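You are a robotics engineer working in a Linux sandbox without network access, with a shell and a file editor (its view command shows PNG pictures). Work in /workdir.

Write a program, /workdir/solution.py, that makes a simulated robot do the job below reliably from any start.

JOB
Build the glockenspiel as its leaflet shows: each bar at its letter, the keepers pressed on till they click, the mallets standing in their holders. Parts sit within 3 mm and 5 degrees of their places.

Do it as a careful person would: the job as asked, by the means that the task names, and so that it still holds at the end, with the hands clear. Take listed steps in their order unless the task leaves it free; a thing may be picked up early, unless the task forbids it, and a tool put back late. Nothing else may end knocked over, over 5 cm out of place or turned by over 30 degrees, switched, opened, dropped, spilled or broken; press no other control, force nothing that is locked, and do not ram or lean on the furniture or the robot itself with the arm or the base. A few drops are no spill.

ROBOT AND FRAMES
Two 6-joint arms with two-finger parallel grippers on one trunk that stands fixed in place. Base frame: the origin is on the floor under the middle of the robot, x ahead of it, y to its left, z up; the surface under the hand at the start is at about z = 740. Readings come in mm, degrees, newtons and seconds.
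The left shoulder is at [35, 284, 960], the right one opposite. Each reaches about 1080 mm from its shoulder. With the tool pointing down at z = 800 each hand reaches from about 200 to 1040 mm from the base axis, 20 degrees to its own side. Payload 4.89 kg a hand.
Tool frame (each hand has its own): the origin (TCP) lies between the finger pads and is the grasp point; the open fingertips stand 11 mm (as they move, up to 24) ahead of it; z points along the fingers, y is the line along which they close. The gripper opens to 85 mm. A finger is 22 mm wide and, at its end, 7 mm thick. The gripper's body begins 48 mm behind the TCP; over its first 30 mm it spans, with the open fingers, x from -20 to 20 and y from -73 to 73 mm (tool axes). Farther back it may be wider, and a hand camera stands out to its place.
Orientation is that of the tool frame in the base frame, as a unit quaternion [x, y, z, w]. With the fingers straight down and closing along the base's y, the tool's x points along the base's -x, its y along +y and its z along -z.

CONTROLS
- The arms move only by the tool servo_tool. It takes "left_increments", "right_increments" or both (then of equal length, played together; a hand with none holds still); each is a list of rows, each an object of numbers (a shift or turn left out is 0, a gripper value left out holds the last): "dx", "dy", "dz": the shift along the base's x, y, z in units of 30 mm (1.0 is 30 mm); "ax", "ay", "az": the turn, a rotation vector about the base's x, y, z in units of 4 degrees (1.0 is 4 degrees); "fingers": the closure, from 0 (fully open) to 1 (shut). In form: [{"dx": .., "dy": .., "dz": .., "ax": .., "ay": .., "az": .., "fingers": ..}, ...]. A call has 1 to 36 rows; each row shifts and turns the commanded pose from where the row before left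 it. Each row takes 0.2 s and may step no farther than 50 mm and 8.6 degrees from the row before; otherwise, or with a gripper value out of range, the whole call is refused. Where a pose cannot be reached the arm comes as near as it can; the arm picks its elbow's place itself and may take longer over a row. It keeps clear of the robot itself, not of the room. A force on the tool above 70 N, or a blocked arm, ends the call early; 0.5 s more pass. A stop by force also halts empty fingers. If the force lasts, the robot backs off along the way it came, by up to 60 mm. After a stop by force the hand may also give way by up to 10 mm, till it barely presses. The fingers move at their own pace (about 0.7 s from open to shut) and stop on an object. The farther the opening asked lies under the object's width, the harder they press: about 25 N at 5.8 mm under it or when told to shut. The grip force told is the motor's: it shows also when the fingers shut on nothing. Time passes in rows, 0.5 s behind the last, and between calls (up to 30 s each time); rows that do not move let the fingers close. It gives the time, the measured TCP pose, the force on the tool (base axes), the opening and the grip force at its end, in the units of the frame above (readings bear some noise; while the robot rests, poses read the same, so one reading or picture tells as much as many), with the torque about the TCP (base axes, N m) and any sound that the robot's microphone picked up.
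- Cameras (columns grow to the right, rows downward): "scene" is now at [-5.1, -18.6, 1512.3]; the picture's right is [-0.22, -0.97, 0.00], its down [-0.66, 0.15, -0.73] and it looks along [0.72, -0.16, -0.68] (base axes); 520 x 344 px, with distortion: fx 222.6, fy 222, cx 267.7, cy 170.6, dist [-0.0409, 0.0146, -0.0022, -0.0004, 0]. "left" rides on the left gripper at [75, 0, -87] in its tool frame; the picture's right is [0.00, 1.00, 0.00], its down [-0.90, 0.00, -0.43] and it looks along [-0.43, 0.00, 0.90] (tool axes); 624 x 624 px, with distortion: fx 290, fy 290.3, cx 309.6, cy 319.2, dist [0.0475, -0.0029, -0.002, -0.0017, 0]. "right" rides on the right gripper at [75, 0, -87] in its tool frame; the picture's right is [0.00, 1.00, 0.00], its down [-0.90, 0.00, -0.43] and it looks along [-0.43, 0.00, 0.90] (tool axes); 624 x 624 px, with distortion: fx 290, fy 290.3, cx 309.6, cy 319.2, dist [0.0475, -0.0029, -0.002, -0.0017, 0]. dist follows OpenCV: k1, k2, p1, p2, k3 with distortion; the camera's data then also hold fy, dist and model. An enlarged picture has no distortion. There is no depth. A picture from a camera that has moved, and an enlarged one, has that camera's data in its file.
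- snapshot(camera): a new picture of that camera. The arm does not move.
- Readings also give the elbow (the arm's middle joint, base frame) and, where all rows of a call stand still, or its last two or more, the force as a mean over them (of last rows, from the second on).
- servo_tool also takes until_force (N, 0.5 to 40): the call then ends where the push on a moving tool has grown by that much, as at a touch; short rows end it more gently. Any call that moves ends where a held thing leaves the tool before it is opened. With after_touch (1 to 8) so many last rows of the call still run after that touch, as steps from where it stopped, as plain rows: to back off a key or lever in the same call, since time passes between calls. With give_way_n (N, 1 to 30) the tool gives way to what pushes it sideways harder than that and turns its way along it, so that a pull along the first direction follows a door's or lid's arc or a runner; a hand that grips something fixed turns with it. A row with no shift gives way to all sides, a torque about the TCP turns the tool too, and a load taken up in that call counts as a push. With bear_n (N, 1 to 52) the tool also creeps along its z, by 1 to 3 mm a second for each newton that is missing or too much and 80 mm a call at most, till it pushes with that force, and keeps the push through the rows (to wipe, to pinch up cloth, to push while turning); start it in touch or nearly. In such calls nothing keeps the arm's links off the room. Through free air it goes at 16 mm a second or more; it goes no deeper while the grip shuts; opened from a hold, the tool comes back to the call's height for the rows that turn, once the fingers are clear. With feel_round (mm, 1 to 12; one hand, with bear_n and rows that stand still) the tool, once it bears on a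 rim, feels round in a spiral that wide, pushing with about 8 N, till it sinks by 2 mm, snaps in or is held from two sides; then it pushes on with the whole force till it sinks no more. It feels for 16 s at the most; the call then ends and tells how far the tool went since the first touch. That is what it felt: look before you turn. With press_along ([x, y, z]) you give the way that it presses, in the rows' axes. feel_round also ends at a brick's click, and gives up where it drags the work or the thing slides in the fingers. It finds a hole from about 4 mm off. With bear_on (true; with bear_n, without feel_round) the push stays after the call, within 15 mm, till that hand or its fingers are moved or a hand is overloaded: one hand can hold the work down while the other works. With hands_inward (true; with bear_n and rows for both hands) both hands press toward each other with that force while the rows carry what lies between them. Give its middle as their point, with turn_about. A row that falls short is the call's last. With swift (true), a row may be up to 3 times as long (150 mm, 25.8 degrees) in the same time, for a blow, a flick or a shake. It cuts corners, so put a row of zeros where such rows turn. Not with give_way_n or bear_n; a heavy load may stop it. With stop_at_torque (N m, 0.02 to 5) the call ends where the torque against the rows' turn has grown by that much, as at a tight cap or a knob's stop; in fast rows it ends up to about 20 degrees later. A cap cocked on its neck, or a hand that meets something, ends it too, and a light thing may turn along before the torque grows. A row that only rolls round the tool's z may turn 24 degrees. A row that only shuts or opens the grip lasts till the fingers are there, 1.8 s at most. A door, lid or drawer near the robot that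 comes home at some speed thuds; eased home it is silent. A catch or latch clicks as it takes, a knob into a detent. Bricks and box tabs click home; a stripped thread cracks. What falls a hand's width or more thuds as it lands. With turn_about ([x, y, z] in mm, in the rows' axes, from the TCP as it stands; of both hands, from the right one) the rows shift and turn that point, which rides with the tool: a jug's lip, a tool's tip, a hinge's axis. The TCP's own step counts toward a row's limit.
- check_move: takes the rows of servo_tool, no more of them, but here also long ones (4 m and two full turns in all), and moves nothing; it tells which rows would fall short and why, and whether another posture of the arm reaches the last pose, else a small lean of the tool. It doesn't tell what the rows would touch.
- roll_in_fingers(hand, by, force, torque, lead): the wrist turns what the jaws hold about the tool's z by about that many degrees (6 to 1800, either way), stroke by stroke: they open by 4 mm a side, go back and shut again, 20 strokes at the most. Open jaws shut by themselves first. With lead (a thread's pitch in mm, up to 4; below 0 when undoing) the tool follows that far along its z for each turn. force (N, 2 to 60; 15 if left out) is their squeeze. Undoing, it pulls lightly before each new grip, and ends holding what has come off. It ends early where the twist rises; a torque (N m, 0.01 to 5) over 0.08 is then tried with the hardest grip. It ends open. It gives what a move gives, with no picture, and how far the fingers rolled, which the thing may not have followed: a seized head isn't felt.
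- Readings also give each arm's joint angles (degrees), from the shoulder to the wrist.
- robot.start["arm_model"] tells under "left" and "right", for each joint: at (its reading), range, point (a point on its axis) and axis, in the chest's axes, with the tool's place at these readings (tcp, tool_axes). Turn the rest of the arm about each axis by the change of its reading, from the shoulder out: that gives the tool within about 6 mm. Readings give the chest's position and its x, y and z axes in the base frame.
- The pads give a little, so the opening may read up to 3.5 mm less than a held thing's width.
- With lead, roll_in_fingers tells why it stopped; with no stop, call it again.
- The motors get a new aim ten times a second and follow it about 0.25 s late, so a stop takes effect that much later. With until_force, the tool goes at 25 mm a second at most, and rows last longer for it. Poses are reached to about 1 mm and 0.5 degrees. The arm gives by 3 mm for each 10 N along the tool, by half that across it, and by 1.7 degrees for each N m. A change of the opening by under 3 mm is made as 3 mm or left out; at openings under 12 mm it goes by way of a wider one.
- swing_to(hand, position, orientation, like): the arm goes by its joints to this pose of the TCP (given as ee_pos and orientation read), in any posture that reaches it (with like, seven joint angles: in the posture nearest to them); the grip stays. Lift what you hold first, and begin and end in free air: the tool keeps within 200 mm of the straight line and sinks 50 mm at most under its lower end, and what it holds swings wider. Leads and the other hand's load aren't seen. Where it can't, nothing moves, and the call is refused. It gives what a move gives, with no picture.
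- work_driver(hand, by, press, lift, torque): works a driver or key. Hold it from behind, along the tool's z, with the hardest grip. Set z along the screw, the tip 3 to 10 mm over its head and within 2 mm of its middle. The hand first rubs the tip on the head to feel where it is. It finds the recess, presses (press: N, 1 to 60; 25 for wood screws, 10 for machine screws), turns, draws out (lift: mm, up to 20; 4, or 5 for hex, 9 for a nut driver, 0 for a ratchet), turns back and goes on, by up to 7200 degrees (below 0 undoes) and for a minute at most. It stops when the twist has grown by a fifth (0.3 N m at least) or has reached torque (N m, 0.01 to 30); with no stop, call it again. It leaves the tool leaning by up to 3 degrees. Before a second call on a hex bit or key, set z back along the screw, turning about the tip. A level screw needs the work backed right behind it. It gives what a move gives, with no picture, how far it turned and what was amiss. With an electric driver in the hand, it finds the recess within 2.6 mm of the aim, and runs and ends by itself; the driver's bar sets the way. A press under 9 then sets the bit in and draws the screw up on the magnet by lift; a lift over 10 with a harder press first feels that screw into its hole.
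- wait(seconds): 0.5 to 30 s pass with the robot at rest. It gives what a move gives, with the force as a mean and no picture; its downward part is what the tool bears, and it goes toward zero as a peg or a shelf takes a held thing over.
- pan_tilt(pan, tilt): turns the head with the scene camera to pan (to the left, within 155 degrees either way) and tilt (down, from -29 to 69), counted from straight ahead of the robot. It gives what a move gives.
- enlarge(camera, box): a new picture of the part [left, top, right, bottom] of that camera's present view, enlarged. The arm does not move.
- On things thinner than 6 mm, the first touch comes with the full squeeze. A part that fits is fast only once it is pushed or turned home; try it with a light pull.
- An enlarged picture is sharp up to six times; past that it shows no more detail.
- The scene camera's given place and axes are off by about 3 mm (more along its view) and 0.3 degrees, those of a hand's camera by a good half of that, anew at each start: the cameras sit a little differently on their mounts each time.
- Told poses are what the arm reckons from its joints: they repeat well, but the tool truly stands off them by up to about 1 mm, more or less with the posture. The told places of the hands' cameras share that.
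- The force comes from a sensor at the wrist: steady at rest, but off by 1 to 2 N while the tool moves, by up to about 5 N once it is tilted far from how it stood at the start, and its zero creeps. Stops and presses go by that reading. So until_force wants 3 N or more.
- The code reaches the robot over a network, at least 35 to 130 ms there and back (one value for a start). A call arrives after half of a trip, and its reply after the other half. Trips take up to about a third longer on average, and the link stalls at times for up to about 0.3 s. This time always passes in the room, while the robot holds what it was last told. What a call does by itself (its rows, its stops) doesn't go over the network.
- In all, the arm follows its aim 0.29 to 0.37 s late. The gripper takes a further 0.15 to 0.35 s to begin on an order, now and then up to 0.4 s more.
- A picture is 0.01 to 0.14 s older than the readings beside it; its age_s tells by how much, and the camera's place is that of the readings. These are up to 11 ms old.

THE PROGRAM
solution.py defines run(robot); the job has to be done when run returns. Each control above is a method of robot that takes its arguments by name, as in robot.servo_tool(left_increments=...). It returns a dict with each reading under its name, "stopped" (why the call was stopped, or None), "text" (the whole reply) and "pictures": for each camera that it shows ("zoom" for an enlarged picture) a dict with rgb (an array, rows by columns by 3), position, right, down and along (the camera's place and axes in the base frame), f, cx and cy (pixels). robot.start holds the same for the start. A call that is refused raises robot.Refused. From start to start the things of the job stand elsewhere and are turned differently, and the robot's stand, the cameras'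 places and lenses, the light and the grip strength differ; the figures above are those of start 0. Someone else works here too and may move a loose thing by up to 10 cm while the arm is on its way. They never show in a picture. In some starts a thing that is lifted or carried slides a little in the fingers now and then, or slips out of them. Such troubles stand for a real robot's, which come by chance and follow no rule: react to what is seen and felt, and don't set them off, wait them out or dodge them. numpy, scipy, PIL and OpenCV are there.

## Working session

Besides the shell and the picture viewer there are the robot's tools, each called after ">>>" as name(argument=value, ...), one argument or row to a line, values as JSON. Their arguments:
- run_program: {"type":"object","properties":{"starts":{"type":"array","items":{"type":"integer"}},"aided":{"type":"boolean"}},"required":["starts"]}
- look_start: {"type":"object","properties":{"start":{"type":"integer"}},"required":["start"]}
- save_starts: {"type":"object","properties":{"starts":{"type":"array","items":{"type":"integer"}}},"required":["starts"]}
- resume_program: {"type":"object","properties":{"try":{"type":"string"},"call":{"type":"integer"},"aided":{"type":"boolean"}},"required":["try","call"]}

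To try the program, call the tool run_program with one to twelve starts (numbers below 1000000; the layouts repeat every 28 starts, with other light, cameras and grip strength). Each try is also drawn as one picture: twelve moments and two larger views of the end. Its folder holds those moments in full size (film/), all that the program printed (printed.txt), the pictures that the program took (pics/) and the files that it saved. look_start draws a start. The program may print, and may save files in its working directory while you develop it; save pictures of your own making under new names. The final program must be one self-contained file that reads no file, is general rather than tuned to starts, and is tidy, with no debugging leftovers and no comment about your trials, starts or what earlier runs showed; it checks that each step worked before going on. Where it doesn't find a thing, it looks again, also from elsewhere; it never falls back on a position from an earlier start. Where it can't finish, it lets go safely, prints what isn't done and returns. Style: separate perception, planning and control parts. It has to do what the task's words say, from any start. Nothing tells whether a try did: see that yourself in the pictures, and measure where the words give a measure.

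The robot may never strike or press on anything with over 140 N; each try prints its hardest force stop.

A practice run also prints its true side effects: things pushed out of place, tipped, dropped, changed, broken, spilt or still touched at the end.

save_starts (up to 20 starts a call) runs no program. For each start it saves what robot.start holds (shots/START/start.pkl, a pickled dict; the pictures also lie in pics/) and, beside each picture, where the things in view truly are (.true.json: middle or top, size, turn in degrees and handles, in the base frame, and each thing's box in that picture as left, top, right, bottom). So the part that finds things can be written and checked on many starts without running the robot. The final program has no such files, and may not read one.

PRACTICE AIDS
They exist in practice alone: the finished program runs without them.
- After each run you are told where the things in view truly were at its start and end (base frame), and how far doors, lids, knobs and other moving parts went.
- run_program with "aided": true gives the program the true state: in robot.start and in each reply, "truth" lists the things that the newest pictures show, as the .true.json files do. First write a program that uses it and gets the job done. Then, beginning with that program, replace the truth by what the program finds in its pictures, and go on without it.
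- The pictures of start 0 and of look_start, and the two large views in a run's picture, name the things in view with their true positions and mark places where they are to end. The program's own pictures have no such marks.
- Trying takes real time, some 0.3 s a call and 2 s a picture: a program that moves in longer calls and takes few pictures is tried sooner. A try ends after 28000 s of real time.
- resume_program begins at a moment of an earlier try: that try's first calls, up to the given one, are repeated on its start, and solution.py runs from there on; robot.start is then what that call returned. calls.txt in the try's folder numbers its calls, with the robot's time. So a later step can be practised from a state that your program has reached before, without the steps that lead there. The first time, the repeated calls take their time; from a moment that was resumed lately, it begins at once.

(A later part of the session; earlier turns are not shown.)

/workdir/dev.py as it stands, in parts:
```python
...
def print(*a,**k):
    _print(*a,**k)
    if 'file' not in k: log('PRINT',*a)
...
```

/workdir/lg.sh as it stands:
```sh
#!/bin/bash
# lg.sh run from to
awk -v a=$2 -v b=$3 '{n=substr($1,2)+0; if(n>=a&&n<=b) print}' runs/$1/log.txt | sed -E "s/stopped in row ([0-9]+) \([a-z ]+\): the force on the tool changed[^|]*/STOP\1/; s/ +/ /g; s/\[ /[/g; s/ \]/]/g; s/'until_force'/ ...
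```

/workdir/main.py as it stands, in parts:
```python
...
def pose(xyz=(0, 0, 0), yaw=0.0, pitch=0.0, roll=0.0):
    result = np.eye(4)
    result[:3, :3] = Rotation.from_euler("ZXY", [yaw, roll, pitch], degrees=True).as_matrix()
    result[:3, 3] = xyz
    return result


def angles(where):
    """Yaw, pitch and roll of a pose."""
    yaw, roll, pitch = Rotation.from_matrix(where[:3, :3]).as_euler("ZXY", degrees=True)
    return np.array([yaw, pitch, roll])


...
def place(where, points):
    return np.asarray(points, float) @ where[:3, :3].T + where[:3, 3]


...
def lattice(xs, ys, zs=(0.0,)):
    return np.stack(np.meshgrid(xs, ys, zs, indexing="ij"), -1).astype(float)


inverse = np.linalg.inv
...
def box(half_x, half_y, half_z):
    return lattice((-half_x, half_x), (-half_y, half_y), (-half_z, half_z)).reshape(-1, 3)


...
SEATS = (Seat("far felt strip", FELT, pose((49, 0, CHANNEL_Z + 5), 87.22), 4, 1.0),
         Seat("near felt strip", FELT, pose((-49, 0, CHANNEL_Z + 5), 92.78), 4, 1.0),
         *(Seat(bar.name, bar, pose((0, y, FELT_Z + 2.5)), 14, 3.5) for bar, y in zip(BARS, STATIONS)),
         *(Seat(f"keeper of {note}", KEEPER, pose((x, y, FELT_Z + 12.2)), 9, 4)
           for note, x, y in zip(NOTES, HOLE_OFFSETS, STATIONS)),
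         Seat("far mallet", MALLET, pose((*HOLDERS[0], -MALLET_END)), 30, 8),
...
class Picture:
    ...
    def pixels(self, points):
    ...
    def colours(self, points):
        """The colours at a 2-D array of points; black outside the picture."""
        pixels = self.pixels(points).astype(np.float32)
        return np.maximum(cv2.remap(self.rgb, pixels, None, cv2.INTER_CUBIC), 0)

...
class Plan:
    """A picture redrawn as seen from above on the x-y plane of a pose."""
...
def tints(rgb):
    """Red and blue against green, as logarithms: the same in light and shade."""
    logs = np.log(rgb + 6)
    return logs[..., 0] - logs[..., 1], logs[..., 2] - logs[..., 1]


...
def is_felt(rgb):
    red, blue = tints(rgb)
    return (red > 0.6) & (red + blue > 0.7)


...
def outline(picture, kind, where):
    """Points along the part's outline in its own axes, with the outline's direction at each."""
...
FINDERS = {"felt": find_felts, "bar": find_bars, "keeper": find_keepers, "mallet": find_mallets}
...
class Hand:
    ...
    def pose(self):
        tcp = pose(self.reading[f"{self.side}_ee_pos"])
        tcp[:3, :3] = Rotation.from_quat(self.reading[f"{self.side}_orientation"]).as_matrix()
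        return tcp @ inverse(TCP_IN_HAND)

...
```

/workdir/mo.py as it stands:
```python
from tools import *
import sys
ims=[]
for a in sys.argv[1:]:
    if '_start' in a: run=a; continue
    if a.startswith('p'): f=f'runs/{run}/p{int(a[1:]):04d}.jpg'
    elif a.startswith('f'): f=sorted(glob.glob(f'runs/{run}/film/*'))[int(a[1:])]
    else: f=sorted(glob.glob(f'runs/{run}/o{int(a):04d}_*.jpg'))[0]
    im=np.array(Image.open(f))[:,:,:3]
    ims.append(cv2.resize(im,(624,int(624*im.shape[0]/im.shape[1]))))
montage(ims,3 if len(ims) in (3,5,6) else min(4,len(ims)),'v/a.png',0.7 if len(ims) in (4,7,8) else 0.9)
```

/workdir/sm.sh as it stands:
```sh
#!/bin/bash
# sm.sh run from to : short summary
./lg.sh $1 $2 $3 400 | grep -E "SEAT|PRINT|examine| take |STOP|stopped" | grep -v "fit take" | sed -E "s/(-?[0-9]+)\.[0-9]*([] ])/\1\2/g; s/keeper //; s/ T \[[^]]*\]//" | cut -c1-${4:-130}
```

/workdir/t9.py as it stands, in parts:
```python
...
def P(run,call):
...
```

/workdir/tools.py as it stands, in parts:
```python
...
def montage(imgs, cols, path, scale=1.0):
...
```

>>> run_program(
  starts=[9,10,13,14,16],
  aided=true,
)

```text
start 9: the program ran to its end; ended at 271 s after 169 calls; force stops 0; side effects: none; picture: runs/027_start9/film.png
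truly, at the start (base frame, mm): felt strip middle [763.0, -264.0, 753.0], turned -90.0 degrees; mallet middle [652.0, -243.0, 761.0], turned 0.0 degrees; felt strip middle [726.0, -264.0, 753.0], turned -90.0 degrees; mallet middle [687.0, -275.0, 761.0], turned 180.0 degrees; low c note bar middle [829.0, 23.0, 758.0], turned 0.0 degrees; d note bar middle [886.0, -551.0, 758.0], turned 0.0 degrees; e note bar middle [943.0, 23.0, 758.0], turned 0.0 degrees; f note bar middle [772.0, -551.0, 758.0], turned 0.0 degrees; g note bar middle [772.0, 23.0, 758.0], turned 0.0 degrees; a note bar middle [943.0, -551.0, 758.0], turned 0.0 degrees; b note bar middle [886.0, 23.0, 758.0], turned 0.0 degrees; high c note bar middle [829.0, -551.0, 758.0], turned 0.0 degrees; rubber keeper middle [689.0, -113.0, 755.0], turned 178.0 degrees; rubber keeper middle [737.0, -477.0, 755.0], turned 139.0 degrees; rubber keeper middle [668.0, -6.0, 755.0], turned -90.0 degrees; rubber keeper middle [668.0, -522.0, 755.0], turned -90.0 degrees
truly, at the end (base frame, mm): felt strip middle [940.0, -244.0, 785.0], turned -93.0 degrees; mallet middle [652.0, -243.0, 761.0], turned 0.0 degrees; felt strip middle [842.0, -246.0, 785.0], turned -87.0 degrees; mallet middle [687.0, -275.0, 761.0], turned 180.0 degrees; low c note bar middle [851.0, -98.0, 791.0], turned 82.0 degrees; d note bar middle [886.0, -551.0, 758.0], turned 0.0 degrees; e note bar middle [943.0, 23.0, 758.0], turned 0.0 degrees; f note bar middle [772.0, -551.0, 758.0], turned 0.0 degrees; g note bar middle [772.0, 23.0, 758.0], turned 0.0 degrees; a note bar middle [943.0, -551.0, 758.0], turned 0.0 degrees; b note bar middle [886.0, 23.0, 758.0], turned 0.0 degrees; high c note bar middle [829.0, -551.0, 758.0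], turned 0.0 degrees; rubber keeper middle [689.0, -113.0, 755.0], turned 178.0 degrees; rubber keeper middle [668.0, -6.0, 755.0], turned -90.0 degrees; rubber keeper middle [715.0, 48.0, 755.0], turned 38.0 degrees; rubber keeper middle [708.0, -565.0, 755.0], turned -90.0 degrees
near felt strip: a move was stopped: dev drop
low C bar: a move was stopped: dev drop
low C bar: it is out of reach
low C bar: it is out of reach
low C bar: it is out of reach
low C bar: it is out of reach
low C bar: it is out of reach
low C bar: it is out of reach
low C bar: it is out of reach
low C bar: it is out of reach
low C bar: it is out of reach
low C bar: it is out of reach
low C bar: it is out of reach
Stopped: the low C bar could not be put in
Not done: low C bar, D bar, E bar, F bar, G bar, A bar, B bar, high C bar

start 10: the program ran to its end; ended at 416 s after 230 calls; force stops 0; side effects: none; picture: runs/027_start10/film.png
truly, at the start (base frame, mm): felt strip middle [763.0, -114.0, 753.0], turned -90.0 degrees; mallet middle [652.0, -93.0, 761.0], turned 0.0 degrees; felt strip middle [726.0, -114.0, 753.0], turned -90.0 degrees; mallet middle [687.0, -125.0, 761.0], turned 180.0 degrees; low c note bar middle [829.0, 173.0, 758.0], turned 0.0 degrees; d note bar middle [886.0, -401.0, 758.0], turned 0.0 degrees; e note bar middle [943.0, 173.0, 758.0], turned 0.0 degrees; f note bar middle [772.0, -401.0, 758.0], turned 0.0 degrees; g note bar middle [772.0, 173.0, 758.0], turned 0.0 degrees; a note bar middle [943.0, -401.0, 758.0], turned 0.0 degrees; b note bar middle [886.0, 173.0, 758.0], turned 0.0 degrees; high c note bar middle [829.0, -401.0, 758.0], turned 0.0 degrees; rubber keeper middle [683.0, 49.0, 755.0], turned 167.0 degrees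; rubber keeper middle [740.0, -288.0, 755.0], turned 37.0 degrees; rubber keeper middle [659.0, 78.0, 755.0], turned -22.0 degrees; rubber keeper middle [663.0, -333.0, 755.0], turned -82.0 degrees
truly, at the end (base frame, mm): felt strip middle [842.0, -95.0, 785.0], turned -87.0 degrees; mallet middle [652.0, -93.0, 761.0], turned 0.0 degrees; felt strip middle [941.0, -95.0, 785.0], turned -93.0 degrees; mallet middle [687.0, -125.0, 761.0], turned 180.0 degrees; low c note bar middle [848.0, 89.0, 750.0], turned -85.0 degrees; d note bar middle [886.0, -401.0, 758.0], turned 0.0 degrees; e note bar middle [943.0, 173.0, 758.0], turned 0.0 degrees; f note bar middle [772.0, -401.0, 758.0], turned 0.0 degrees; g note bar middle [772.0, 173.0, 758.0], turned 0.0 degrees; a note bar middle [943.0, -401.0, 758.0], turned 0.0 degrees; b note bar middle [886.0, 173.0, 758.0], turned 0.0 degrees; high c note bar middle [829.0, -401.0, 758.0], turned 0.0 degrees; rubber keeper middle [683.0, 49.0, 755.0], turned 167.0 degrees; rubber keeper middle [740.0, -288.0, 755.0], turned 37.0 degrees; rubber keeper middle [659.0, 78.0, 755.0], turned -22.0 degrees; rubber keeper middle [663.0, -333.0, 755.0], turned -82.0 degrees
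far felt strip: a move was stopped: dev drop
near felt strip: the felt strip is no longer where it was
near felt strip: a move was stopped: dev drop
low C bar: a move was stopped: dev drop
low C bar: the fingers missed the low C bar
low C bar: something is in the way of the fingers at the low C bar
Stopped: the low C bar could not be put in
Not done: low C bar, D bar, E bar, F bar, G bar, A bar, B bar, high C bar

start 13: the program ran to its end; ended at 2580 s after 1828 calls; force stops 0; side effects: none; picture: runs/027_start13/film.png
truly, at the start (base frame, mm): felt strip middle [813.0, -64.0, 753.0], turned -90.0 degrees; mallet middle [702.0, -43.0, 761.0], turned 0.0 degrees; felt strip middle [776.0, -64.0, 753.0], turned -90.0 degrees; mallet middle [737.0, -75.0, 761.0], turned 180.0 degrees; low c note bar middle [879.0, 223.0, 758.0], turned 0.0 degrees; d note bar middle [936.0, -351.0, 758.0], turned 0.0 degrees; e note bar middle [993.0, 223.0, 758.0], turned 0.0 degrees; f note bar middle [822.0, -351.0, 758.0], turned 0.0 degrees; g note bar middle [822.0, 223.0, 758.0], turned 0.0 degrees; a note bar middle [993.0, -351.0, 758.0], turned 0.0 degrees; b note bar middle [936.0, 223.0, 758.0], turned 0.0 degrees; high c note bar middle [879.0, -351.0, 758.0], turned 0.0 degrees; rubber keeper middle [775.0, 146.0, 755.0], turned 75.0 degrees; rubber keeper middle [789.0, -278.0, 755.0], turned 14.0 degrees; rubber keeper middle [713.0, 215.0, 755.0], turned -127.0 degrees; rubber keeper middle [705.0, -343.0, 755.0], turned -28.0 degrees
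truly, at the end (base frame, mm): felt strip middle [813.0, -60.0, 753.0], turned -90.0 degrees; mallet middle [704.0, -43.0, 761.0], turned 0.0 degrees; felt strip middle [994.0, -45.0, 785.0], turned -93.0 degrees; mallet middle [739.0, -75.0, 761.0], turned 180.0 degrees; low c note bar middle [881.0, 223.0, 758.0], turned 0.0 degrees; d note bar middle [938.0, -351.0, 758.0], turned 0.0 degrees; e note bar middle [995.0, 223.0, 758.0], turned 0.0 degrees; f note bar middle [824.0, -351.0, 758.0], turned 0.0 degrees; g note bar middle [824.0, 223.0, 758.0], turned 0.0 degrees; a note bar middle [995.0, -351.0, 758.0], turned 0.0 degrees; b note bar middle [938.0, 223.0, 758.0], turned 0.0 degrees; high c note bar middle [881.0, -351.0, 758.0], turned 0.0 degrees; rubber keeper middle [777.0, 146.0, 755.0], turned 75.0 degrees; rubber keeper middle [715.0, 215.0, 755.0], turned -127.0 degrees; rubber keeper middle [707.0, -343.0, 755.0], turned -28.0 degrees; rubber keeper middle [760.0, 237.0, 755.0], turned -90.0 degrees
far felt strip: a move was stopped: dev drop
far felt strip: it does not sit right
far felt strip: it is out of reach
far felt strip: it does not go in
far felt strip: it does not go in
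far felt strip: it does not go in
far felt strip: it does not go in
far felt strip: it does not go in
far felt strip: it does not go in
far felt strip: it does not go in
far felt strip: it does not go in
far felt strip: it does not go in
Stopped: the far felt strip could not be put in
Not done: far felt strip, near felt strip, low C bar, D bar, E bar, F bar, G bar, A bar, B bar, high C bar

start 14: the program ran to its end; ended at 318 s after 202 calls; force stops 0; side effects: none; picture: runs/027_start14/film.png
truly, at the start (base frame, mm): felt strip middle [813.0, -114.0, 753.0], turned -90.0 degrees; mallet middle [702.0, -93.0, 761.0], turned 0.0 degrees; felt strip middle [776.0, -114.0, 753.0], turned -90.0 degrees; mallet middle [737.0, -125.0, 761.0], turned 180.0 degrees; low c note bar middle [879.0, 173.0, 758.0], turned 0.0 degrees; d note bar middle [936.0, -401.0, 758.0], turned 0.0 degrees; e note bar middle [993.0, 173.0, 758.0], turned 0.0 degrees; f note bar middle [822.0, -401.0, 758.0], turned 0.0 degrees; g note bar middle [822.0, 173.0, 758.0], turned 0.0 degrees; a note bar middle [993.0, -401.0, 758.0], turned 0.0 degrees; b note bar middle [936.0, 173.0, 758.0], turned 0.0 degrees; high c note bar middle [879.0, -401.0, 758.0], turned 0.0 degrees; rubber keeper middle [742.0, 14.0, 755.0], turned 49.0 degrees; rubber keeper middle [745.0, -258.0, 755.0], turned -129.0 degrees; rubber keeper middle [712.0, 112.0, 755.0], turned -79.0 degrees; rubber keeper middle [744.0, 176.0, 755.0], turned 20.0 degrees
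truly, at the end (base frame, mm): felt strip middle [991.0, -96.0, 785.0], turned -93.0 degrees; mallet middle [702.0, -93.0, 761.0], turned 0.0 degrees; felt strip middle [891.0, -96.0, 785.0], turned -87.0 degrees; mallet middle [737.0, -125.0, 761.0], turned 180.0 degrees; low c note bar middle [941.0, 37.0, 792.0], turned -90.0 degrees; d note bar middle [924.0, -160.0, 792.0], turned -64.0 degrees; e note bar middle [993.0, 173.0, 758.0], turned 0.0 degrees; f note bar middle [822.0, -401.0, 758.0], turned 0.0 degrees; g note bar middle [822.0, 173.0, 758.0], turned 0.0 degrees; a note bar middle [993.0, -401.0, 758.0], turned 0.0 degrees; b note bar middle [936.0, 173.0, 758.0], turned 0.0 degrees; high c note bar middle [879.0, -401.0, 758.0], turned 0.0 degrees; rubber keeper middle [742.0, 14.0, 755.0], turned 49.0 degrees; rubber keeper middle [745.0, -258.0, 755.0], turned -129.0 degrees; rubber keeper middle [712.0, 112.0, 755.0], turned -79.0 degrees; rubber keeper middle [724.0, -346.0, 755.0], turned 153.0 degrees
low C bar: a move was stopped: dev drop
D bar: a move was stopped: dev drop
D bar: it is out of reach
D bar: it is out of reach
D bar: it is out of reach
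D bar: it is out of reach
D bar: it is out of reach
D bar: it is out of reach
D bar: it is out of reach
D bar: it is out of reach
D bar: it is out of reach
D bar: it is out of reach
D bar: it is out of reach
Stopped: the D bar could not be put in
Not done: D bar, E bar, F bar, G bar, A bar, B bar, high C bar

start 16: the program ran to its end; ended at 1325 s after 763 calls; force stops 0; side effects: none; picture: runs/027_start16/film.png
truly, at the start (base frame, mm): felt strip middle [813.0, -114.0, 753.0], turned -90.0 degrees; mallet middle [702.0, -93.0, 761.0], turned 0.0 degrees; felt strip middle [776.0, -114.0, 753.0], turned -90.0 degrees; mallet middle [737.0, -125.0, 761.0], turned 180.0 degrees; low c note bar middle [879.0, 173.0, 758.0], turned 0.0 degrees; d note bar middle [936.0, -401.0, 758.0], turned 0.0 degrees; e note bar middle [993.0, 173.0, 758.0], turned 0.0 degrees; f note bar middle [822.0, -401.0, 758.0], turned 0.0 degrees; g note bar middle [822.0, 173.0, 758.0], turned 0.0 degrees; a note bar middle [993.0, -401.0, 758.0], turned 0.0 degrees; b note bar middle [936.0, 173.0, 758.0], turned 0.0 degrees; high c note bar middle [879.0, -401.0, 758.0], turned 0.0 degrees; rubber keeper middle [750.0, 48.0, 755.0], turned -124.0 degrees; rubber keeper middle [756.0, -296.0, 755.0], turned -48.0 degrees; rubber keeper middle [769.0, 78.0, 755.0], turned -89.0 degrees; rubber keeper middle [707.0, -354.0, 755.0], turned -176.0 degrees
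truly, at the end (base frame, mm): felt strip middle [890.0, -93.0, 785.0], turned -87.0 degrees; mallet middle [702.0, -93.0, 761.0], turned 0.0 degrees; felt strip middle [989.0, -93.0, 785.0], turned -92.0 degrees; mallet middle [737.0, -125.0, 761.0], turned 180.0 degrees; low c note bar middle [939.0, 40.0, 792.0], turned 90.0 degrees; d note bar middle [938.0, 1.0, 792.0], turned 90.0 degrees; e note bar middle [938.0, -37.0, 792.0], turned -90.0 degrees; f note bar middle [884.0, -173.0, 790.0], turned 75.0 degrees; g note bar middle [822.0, 173.0, 758.0], turned 0.0 degrees; a note bar middle [993.0, -401.0, 758.0], turned 0.0 degrees; b note bar middle [934.0, 173.0, 758.0], turned -1.0 degrees; high c note bar middle [879.0, -401.0, 758.0], turned 0.0 degrees; rubber keeper middle [750.0, 48.0, 755.0], turned -124.0 degrees; rubber keeper middle [756.0, -296.0, 755.0], turned -48.0 degrees; rubber keeper middle [769.0, 78.0, 755.0], turned -89.0 degrees; rubber keeper middle [707.0, -354.0, 755.0], turned -176.0 degrees
far felt strip: a move was stopped: dev drop
E bar: a move was stopped: dev drop
E bar: something is in the way of the fingers at the E bar
F bar: a move was stopped: dev drop
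F bar: no F bar is to be seen
F bar: no F bar is to be seen
F bar: no F bar is to be seen
F bar: no F bar is to be seen
F bar: no F bar is to be seen
F bar: no F bar is to be seen
F bar: no F bar is to be seen
F bar: no F bar is to be seen
F bar: no F bar is to be seen
F bar: no F bar is to be seen
F bar: no F bar is to be seen
Stopped: the F bar could not be put in
Not done: F bar, G bar, A bar, B bar, high C bar
```

```bash
cd /workdir; for r in 9 10 13 14 16; do echo == $r; grep -A14 DEVDROP runs/027_start$r/log.txt | grep -E "DEVDROP|examine| take [lr]|PRINT" | grep -v "dev drop" | sed -E "s/ +/ /g; s/\.[0-9]+([] ])/\1/g; s/\.([] ])/\1/g" | cut -c1-140 | head -22; done
```

```text
== 9
[59] PRINT DEVDROP at [-108 0 68 -87 0 0 ] row 3
[68] examine felt strip [-152 -16 -9] s0 -> [-153 -14 -8 90 0 -0 ]
[68] take right cost 4 [-153 -14 -7 -89 -0 0 ] -> [-49 0 24 -87 0 0 ]
[97] PRINT DEVDROP at [-37 133 61 0 -0 0] row 18
[106] examine low C bar [-38 146 28] s0 -> [-38 147 30 171 -6 0]
[106] PRINT low C bar: it is out of reach
[112] examine low C bar [-37 146 28] s0 -> [-38 147 30 171 -6 0]
[112] PRINT low C bar: it is out of reach
[118] examine low C bar [-38 146 28] s0 -> [-38 147 30 171 -6 0]
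[118] PRINT low C bar: it is out of reach
[124] examine low C bar [-38 146 28] s0 -> [-38 147 30 171 -6 0]
== 10
[41] PRINT DEVDROP at [-88 0 67 87 -0 -9] row 3
[48] examine felt strip [-164 -19 -7 ] s0 -> [-164 -19 -7 90 -0 -0 ]
[48] take right cost 14 [-164 -19 -7 90 -0 -0 ] -> [ 48 0 25 87 -0 -10 ]
[91] PRINT DEVDROP at [-108 -0 68 -87 0 0] row 2
[100] examine felt strip [-118 39 -9] s0 -> [-119 40 -8 90 -0 -0 ]
[100] take right cost 4 [-119 40 -7 90 -0 -0 ] -> [-49 -0 24 92 0 0 ]
[133] PRINT DEVDROP at [-21 140 60 5 -9 -0] row 15
[142] examine low C bar [-43 186 -9] s0 -> [-43 186 -10 4 -0 0 ]
[142] take left cost 40 [-43 186 -10 4 -0 -5 ] -> [ 0 133 30 0 0 -5 ]
[144] fit take low C bar s0 [-43 186 -10 4 0 -0] d [-0 0 0 -0 0 0] off 0.4
[147] PRINT low C bar: the fingers missed the low C bar
== 13
[36] PRINT DEVDROP at [-78 -2 71 87 -10 -17] row 3
[43] examine felt strip [-164 -20 -8] s0 -> [-164 -18 -8 90 -0 -0 ]
[43] take right cost 34 [-164 -18 -5 90 -10 -0 ] -> [ 48 0 27 87 -10 -20 ]
== 14
[77] PRINT DEVDROP at [-47 226 61 63 -15 -0] row 6
[88] examine low C bar [-60 257 -3] s0 -> [-60 257 -2 83 0 0 ]
[88] take left cost 10 [-60 257 -6 83 -15 0 ] -> [ -0 133 27 -0 -15 0 ]
[90] fit take low C bar s0 [-60 257 -2 83 -0 -0] d [-0 -0 0 -0 -0 -0] off 0.4
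[130] PRINT DEVDROP at [ -3 52 60 9 -19 -0 ] row 14
[139] examine D bar [-16 -64 32 ] s0 -> [-16 -64 30 26 0 -0 ]
[139] PRINT D bar: it is out of reach
[145] examine D bar [-16 -64 32] s0 -> [-16 -64 31 26 0 -0]
[145] PRINT D bar: it is out of reach
[151] examine D bar [-16 -64 31 ] s0 -> [-16 -64 31 26 0 -0]
[151] PRINT D bar: it is out of reach
[157] examine D bar [-16 -64 32] s0 -> [-16 -64 31 26 0 -0]
== 16
[39] PRINT DEVDROP at [-95 -6 68 -91 -0 12 ] row 2
[46] examine felt strip [-164 -17 -8] s0 -> [-165 -18 -8 89 -0 0 ]
[46] take right cost 26 [-165 -18 -7 89 -0 0 ] -> [ 48 0 25 87 0 -20 ]
[152] PRINT DEVDROP at [-63 267 61 -90 -10 10 ] row 5
[163] examine E bar [-16 265 3 ] s0 -> [-16 265 3 89 0 0]
[163] take left cost 19 [-16 265 -0 -90 -25 -0] -> [ 0 57 27 -0 -25 0 ]
[166] PRINT E bar: something is in the way of the fingers at the E bar
[174] examine E bar [-16 265 3] s0 -> [-16 266 3 89 0 0]
[174] take left cost 24 [-16 266 -0 89 -19 -9] -> [ 0 57 27 -0 -20 -10 ]
[205] PRINT DEVDROP at [-24 -0 61 -5 -10 -0] row 15
[214] examine F bar [-55 -79 29] s0 -> None
[218] examine F bar [-52 -80 21] s0 -> None
[238] examine F bar [-52 -73 17] s0 -> None
[258] PRINT F bar: no F bar is to be seen
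[270] examine F bar [-52 -80 22] s0 -> None
[274] examine F bar [-55 -79 28] s0 -> None
[292] examine F bar [-53 -75 21] s0 -> None
[307] PRINT F bar: no F bar is to be seen
```

```bash
cd /workdir && python3 mo.py 027_start9 p106 027_start10 p142 027_start14 p139 027_start16 p163 p214 027_start13 p43; ./sm.sh 027_start10 140 235 | head -30; ./sm.sh 027_start13 36 110 | head -30
```

```text
[142] examine low C bar [-43 186 -9] s0 -> [-43 186 -10 4 -0 0]
[142] take left cost 40 [-43 186 -10 4 -0 -5] -> [0 133 30 0 0 -5]
[146] l 15 {uf: 5} [-44 187 -8 4 0 -4] F [-0 1 -1] gap 32 0 STOP15
[147] PRINT low C bar: the fingers missed the low C bar
[155] examine low C bar [-43 184 -9] s0 -> [-43 185 -10 4 -0 -0]
[155] take left cost 40 [-43 185 -10 4 -10 -0] -> [0 133 30 -0 -10 0]
[158] l 16 {uf: 5} [-48 184 18 4 -9 0] F [-0 0 0] gap 32 0 STOP3
[158] PRINT low C bar: something is in the way of the fingers at the low C bar
[164] examine low C bar [-43 185 -9] s0 -> [-43 185 -10 4 -0 0]
[169] l 16 {uf: 4} [-43 187 -7 4 0 0] F [-0 -0 0] gap 0 24 STOP15
[173] examine low C bar [-44 205 -10] s1 -> [-43 185 -10 4 -0 0]
[177] l 16 {uf: 4} [-43 186 -7 4 0 0] F [-0 -0 0] gap 0 25 STOP15
[181] examine low C bar [-44 205 -10] s1 -> [-43 185 -10 4 -0 0]
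[184] l 16 {uf: 4} [-43 187 -7 4 -0 -0] F [-0 -0 0] gap 0 25 STOP16
[188] examine low C bar [-44 205 -10] s1 -> [-43 185 -10 4 -0 -0]
[191] l 16 {uf: 4} [-43 187 -7 4 0 0] F [-0 0 0] gap 0 24 STOP16
[195] examine low C bar [-44 205 -10] s1 -> [-43 185 -10 4 -0 -0]
[199] l 16 {uf: 4} [-43 186 -7 4 -0 -0] F [-0 -0 0] gap 0 28 STOP16
[203] examine low C bar [-44 205 -10] s1 -> [-43 185 -10 4 -0 0]
[206] l 16 {uf: 4} [-43 186 -7 4 0 0] F [0 -0 0] gap 0 28 STOP15
[210] examine low C bar [-44 204 -10] s1 -> [-43 185 -10 4 -0 0]
[212] l 16 {uf: 4} [-43 187 -7 4 -0 0] F [0 0 0] gap 0 27 STOP16
[216] examine low C bar [-45 205 -10] s1 -> [-43 184 -10 4 -0 -0]
[220] l 16 {uf: 4} [-43 186 -7 4 -0 -0] F [-0 -0 0] gap 0 24 STOP16
[224] examine low C bar [-44 204 -10] s1 -> [-43 184 -10 4 -0 -0]
[227] l 16 {uf: 4} [-43 186 -7 4 -0 -0] F [0 -0 0] gap 0 24 STOP16
[229] PRINT Stopped: the low C bar could not be put in
[230] PRINT Not done: low C bar, D bar, E bar, F bar, G bar, A bar, B bar, high C bar
[36] PRINT DEVDROP at [-78 -2 71 87 -10 -17] row 3
[37] PRINT far felt strip: a move was stopped: dev drop
[43] examine felt strip [-164 -20 -8] s0 -> [-164 -18 -8 90 -0 -0]
[43] take right cost 34 [-164 -18 -5 90 -10 -0] -> [48 0 27 87 -10 -20]
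[66] PRINT far felt strip: it does not sit right
[70] examine felt strip [48 0 24] s1 -> [62 3 -3 86 0 3]
[70] PRINT far felt strip: it is out of reach
[76] examine felt strip [-128 -19 -9] s0 -> [-128 -19 -8 89 -0 0]
[76] take right cost 34 [-128 -19 -5 89 -10 0] -> [48 0 27 87 -10 -20]
[92] r 10 {uf: 7} [47 -0 36 87 -9 -19] F [1 0 4] gap 8 23 STOP8
[97] r 10 {uf: 7} [49 1 36 87 -8 -20] F [-0 0 3] gap 8 23 STOP7
[102] r 10 {uf: 7} [49 -1 36 87 -8 -19] F [0 0 3] gap 8 24 STOP7
[107] r 10 {uf: 7} [48 3 36 87 -8 -20] F [1 -0 4] gap 8 24 STOP7
```

View /workdir/v/a.png

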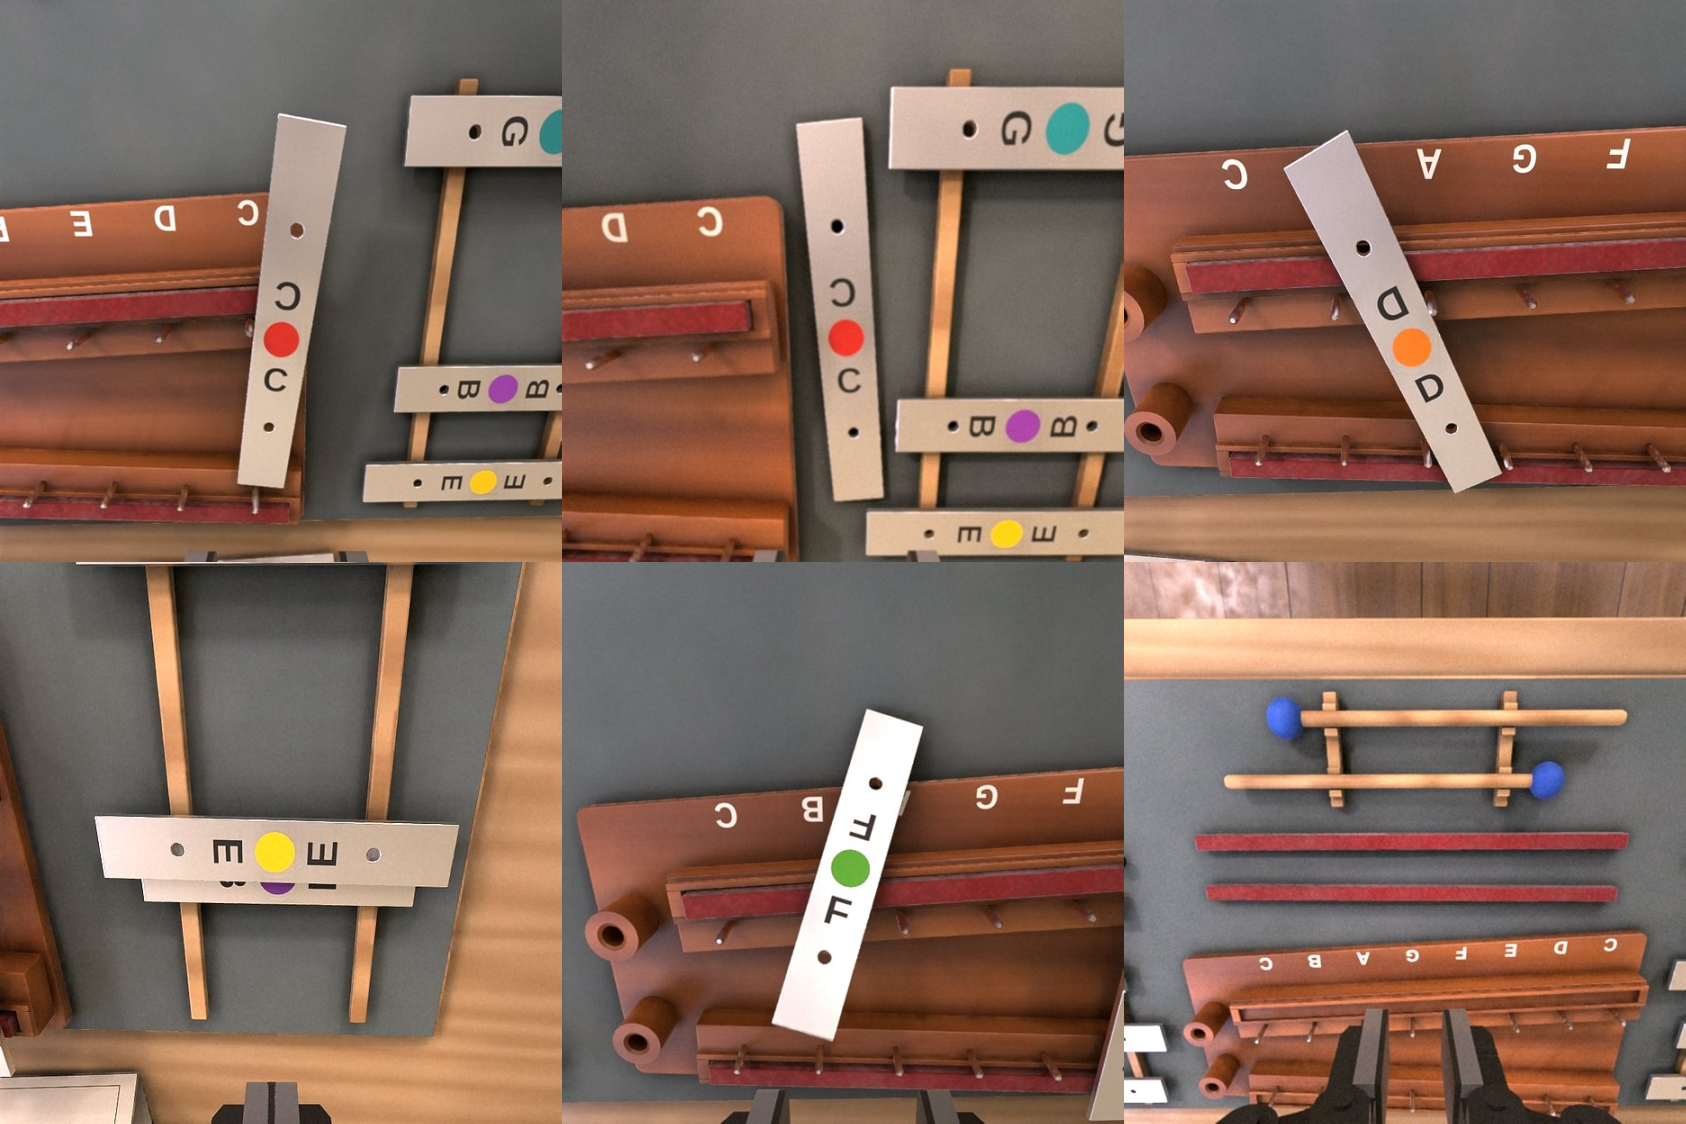

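```bash
cd /workdir && ./lg.sh 027_start13 44 71 170; ./lg.sh 027_start10 168 172 250; python3 mo.py 027_start13 p62 p66 p70; ls runs/027_start13/p00[5-7]*.jpg
```

```text
[45] fit take felt strip s0.5 [-164.8 -18.9 -7.7 90.0 -0.0 -0.] d [0. 0.2 0.2 -0. -0.0 -0.] off 0.4
[48] r 15 {uf: 5} [-165.6 -17.7 -5.1 90.1 -10.0 0.] F [0.6 -0.6 1.1] T [0.4 0.8 0.2] gap 16.8 0.0 
[50] r 1 {} [-164.8 -18.6 -5.5 90.1 -10.0 0.] F [0.5 -1. 1.1] T [1.1 0.7 0.1] gap 8.5 23.9 
[51] r 4 {uf: 12} [-164.6 -18.9 11.0 90.1 -10.0 0.] F [0.3 -0.6 0.4] T [0.7 0.1 0.1] gap 8.5 23.5 
[53] track True [940.3 -44.8 759.6 -0.1]
[54] fit fit_held felt strip s0.3 [-73.4 0.1 68.3 87.3 -1.3 -20.1] d [-0. 0.4 0.0 0.0 -1.1 -0.0] off 2.8
[58] r 10 {uf: 7} [49.0 0.9 28.3 87.4 -9.3 -20.3] F [0.7 -0.7 5.4] T [2.5 0.3 0.5] gap 8.5 23.9 
[59] r 1 {} [48.9 0.8 28.4 87.4 -9.3 -20.3] F [0.7 0.4 0.] T [-0.5 1.4 0.] gap 17.6 0.1 
[62] track True [940.5 -45.1 760.0 -0.2]
[65] track True [940.5 -44.8 760.1 -0.2]
[66] PRINT far felt strip: it does not sit right
[68] track True [940.5 -44.9 759.9 -0.1]
[70] examine felt strip [48.9 0.0 24.1] s1.0 -> [62.5 3.6 -3.7 86.7 0.8 3.3]
[70] PRINT far felt strip: it is out of reach
[169] l 16 {uf: 4} [-43.4 187.9 -7.5 4.9 0.2 0.0] F [-0.8 -0.3 0.8] T [0.4 -1.1 0.1] gap 0.0 24.8 STOP15
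[170] l 10 {'bear_n': 3} [-45.9 208.2 -9.1 4.9 0.2 0.0] F [-0.1 -0.6 -0.5] T [0.6 -0.2 0.1] gap 0.0 27.8 
runs/027_start13/p0053.jpg
runs/027_start13/p0054.jpg
runs/027_start13/p0062.jpg
runs/027_start13/p0063.jpg
runs/027_start13/p0065.jpg
runs/027_start13/p0066.jpg
runs/027_start13/p0068.jpg
runs/027_start13/p0070.jpg
runs/027_start13/p0072.jpg
runs/027_start13/p0074.jpg
runs/027_start13/p0076.jpg
runs/027_start13/p0078.jpg
```

View /workdir/v/a.png

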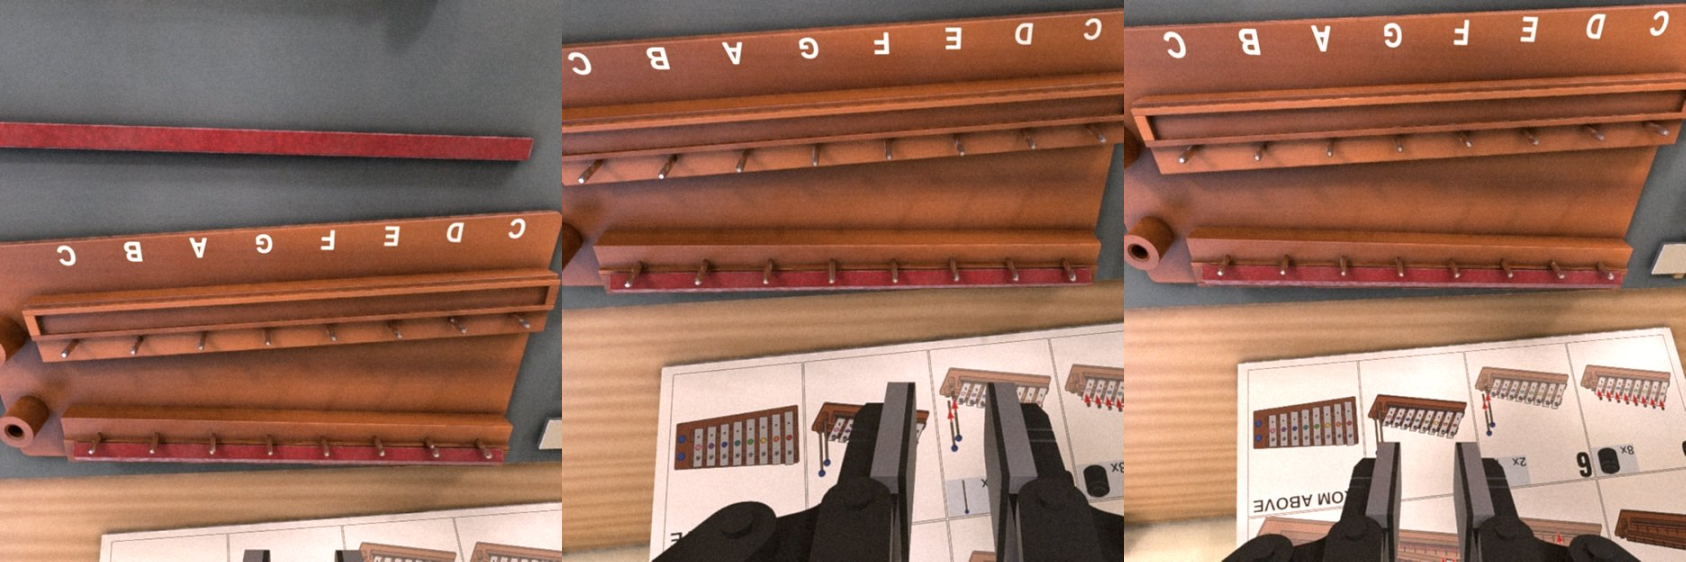

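```bash
cd /workdir && cat > t18.py <<'E'
from t9 import *
p=P('025_start5',166)
ims=[]
for x in (-11,):
    G=m.lattice((x,),np.arange(-45,45,0.1),np.arange(50,-5,-0.1))[0].transpose(1,0,2)
    im=np.clip(p.colours(m.place(p.hand,G))*2.2,0,255).astype(np.uint8).copy()
    for y in range(-45,45,5): im[::3,(y+45)*10]=(0,255,255); cv2.putText(im,str(y),((y+45)*10,10),0,0.35,(255,255,0))
    for z in range(0,50,5): im[(50-z)*10,::3]=(0,255,255); cv2.putText(im,str(z),(0,(50-z)*10),0,0.35,(255,255,0))
    ims.append(im)
montage(ims,1,'v/a.png')
for run,c in (('027_start13',63),('027_start13',66),('027_start13',43)):
    p=P(run,c)
    w=p.frame@m.SEATS[0].pose if c!=43 else p.frame@m.pose((-128,-19,-8),90)
    for name,ww in (('felt',w@m.pose((0,0,5))),('empty',p.frame@m.SEATS[1].pose@m.pose((0,0,5)))):
        rgb=cv2.blur(m.Plan(p,ww,146,2,0.5).rgb,(3,3)); r,b=m.tints(rgb)
        print(c,name,m.is_felt(rgb).mean().round(2),'r',np.percentile(r,(10,50,90)),'b',np.percentile(b,(10,50,90)),'r+b',np.percentile(r+b,(10,50,90)))
E
python3 t18.py
```

```text
63 felt 0.66 r [0.46 0.86 1.02] b [-0.06 -0.01  0.04] r+b [0.48 0.82 1.01]
63 empty 0.0 r [0.48 0.53 0.57] b [-0.43 -0.34 -0.19] r+b [0.12 0.2  0.3 ]
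66 felt 0.68 r [0.51 0.87 1.03] b [-0.07 -0.01  0.03] r+b [0.52 0.84 1.02]
66 empty 0.0 r [0.46 0.53 0.57] b [-0.43 -0.32 -0.13] r+b [0.12 0.22 0.33]
43 felt 1.0 r [0.84 0.94 1.04] b [-0.01  0.02  0.06] r+b [0.86 0.96 1.07]
43 empty 0.0 r [0.42 0.57 0.67] b [-0.66 -0.42 -0.16] r+b [-0.    0.13  0.27]
```

View /workdir/v/a.png

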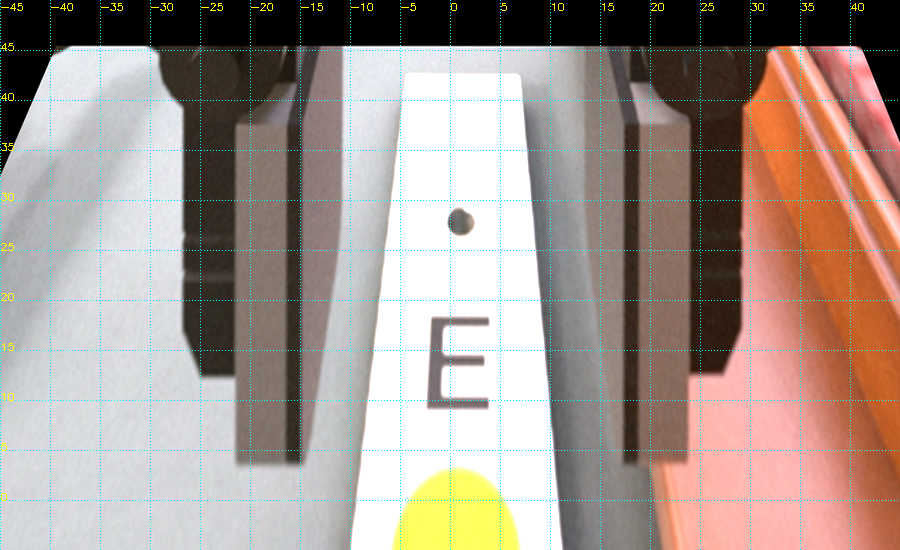

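```bash
cd /workdir && cat > t19.py <<'E'
from t9 import *
import warnings; warnings.simplefilter('ignore')
loc=lambda p,w:np.r_[m.place(m.inverse(p.frame),w[:3,3]),m.angles(m.inverse(p.frame)@w)].round(1)
ims=[]
for a in sys.argv[1:]:
    if '_start' in a: run=a; continue
    c,x,y,z=map(int,a.split(','))
    p=P(run,c); area=m.box(90,90,0)+m.place(p.frame,(x,y,z))
    low,high=area.min(0),area.max(0); half=(high-low)[:2]/2
    plan=m.Plan(p,m.pose((low+high)/2),*half,0.4)
    im=np.clip(p.rgb*1.2,0,255).astype(np.uint8).copy()
    for q in m.FINDERS[os.environ.get('FAM','bar')](p,plan,p.frame):
        print(run,c,q.kind.name,loc(p,q.pose),'%.2f'%q.support)
        for u in p.pixels(m.place(q.pose,m.outline(p,q.kind,q.pose)[0])): cv2.circle(im,(int(round(u[0])),int(round(u[1]))),1,(0,255,0),-1)
    ims.append(im)
montage(ims,3,'v/a.png',0.8)
E
python3 mk.py; python3 t19.py 027_start16 214,-55,-79,29 218,-55,-79,29 027_start9 106,-38,146,28; for k in bar keeper; do echo sits $k; cat runs/02[3-7]*/log.txt | grep "fit sits" | grep "$k" | sed -E 's/.* s([01]\.[0-9]+) .*off ([0-9.]+)/\1 \2/' | sort -n | awk '{a[NR]=$1; if($2>m)m=$2; if($2>1.2) o=o" "$2} END{for(i=1;i<=NR&&i<=15;i++) printf "%s ",a[i]; print "... med",a[int(NR/2)],"n",NR,"offs",o}'; done
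```

```text
027_start16 214 F bar [-49.9 -80.2  -5.2 160.5   3.4  -1. ] 0.30
027_start16 218 F bar [-57.  -78.6  28.2 160.7   5.9  -1.6] 0.31
027_start9 106 low C bar [-38.9 147.2  30.7 171.8  -6.4   1. ] 0.90
sits bar
0.18 0.61 0.65 0.69 0.69 0.70 0.71 0.71 0.72 0.72 0.72 0.72 0.72 0.73 0.73 ... med 0.81 n 152 offs  2.0 1.7 1.4 1.3 1.6
sits keeper
... med  n 0 offs 
```

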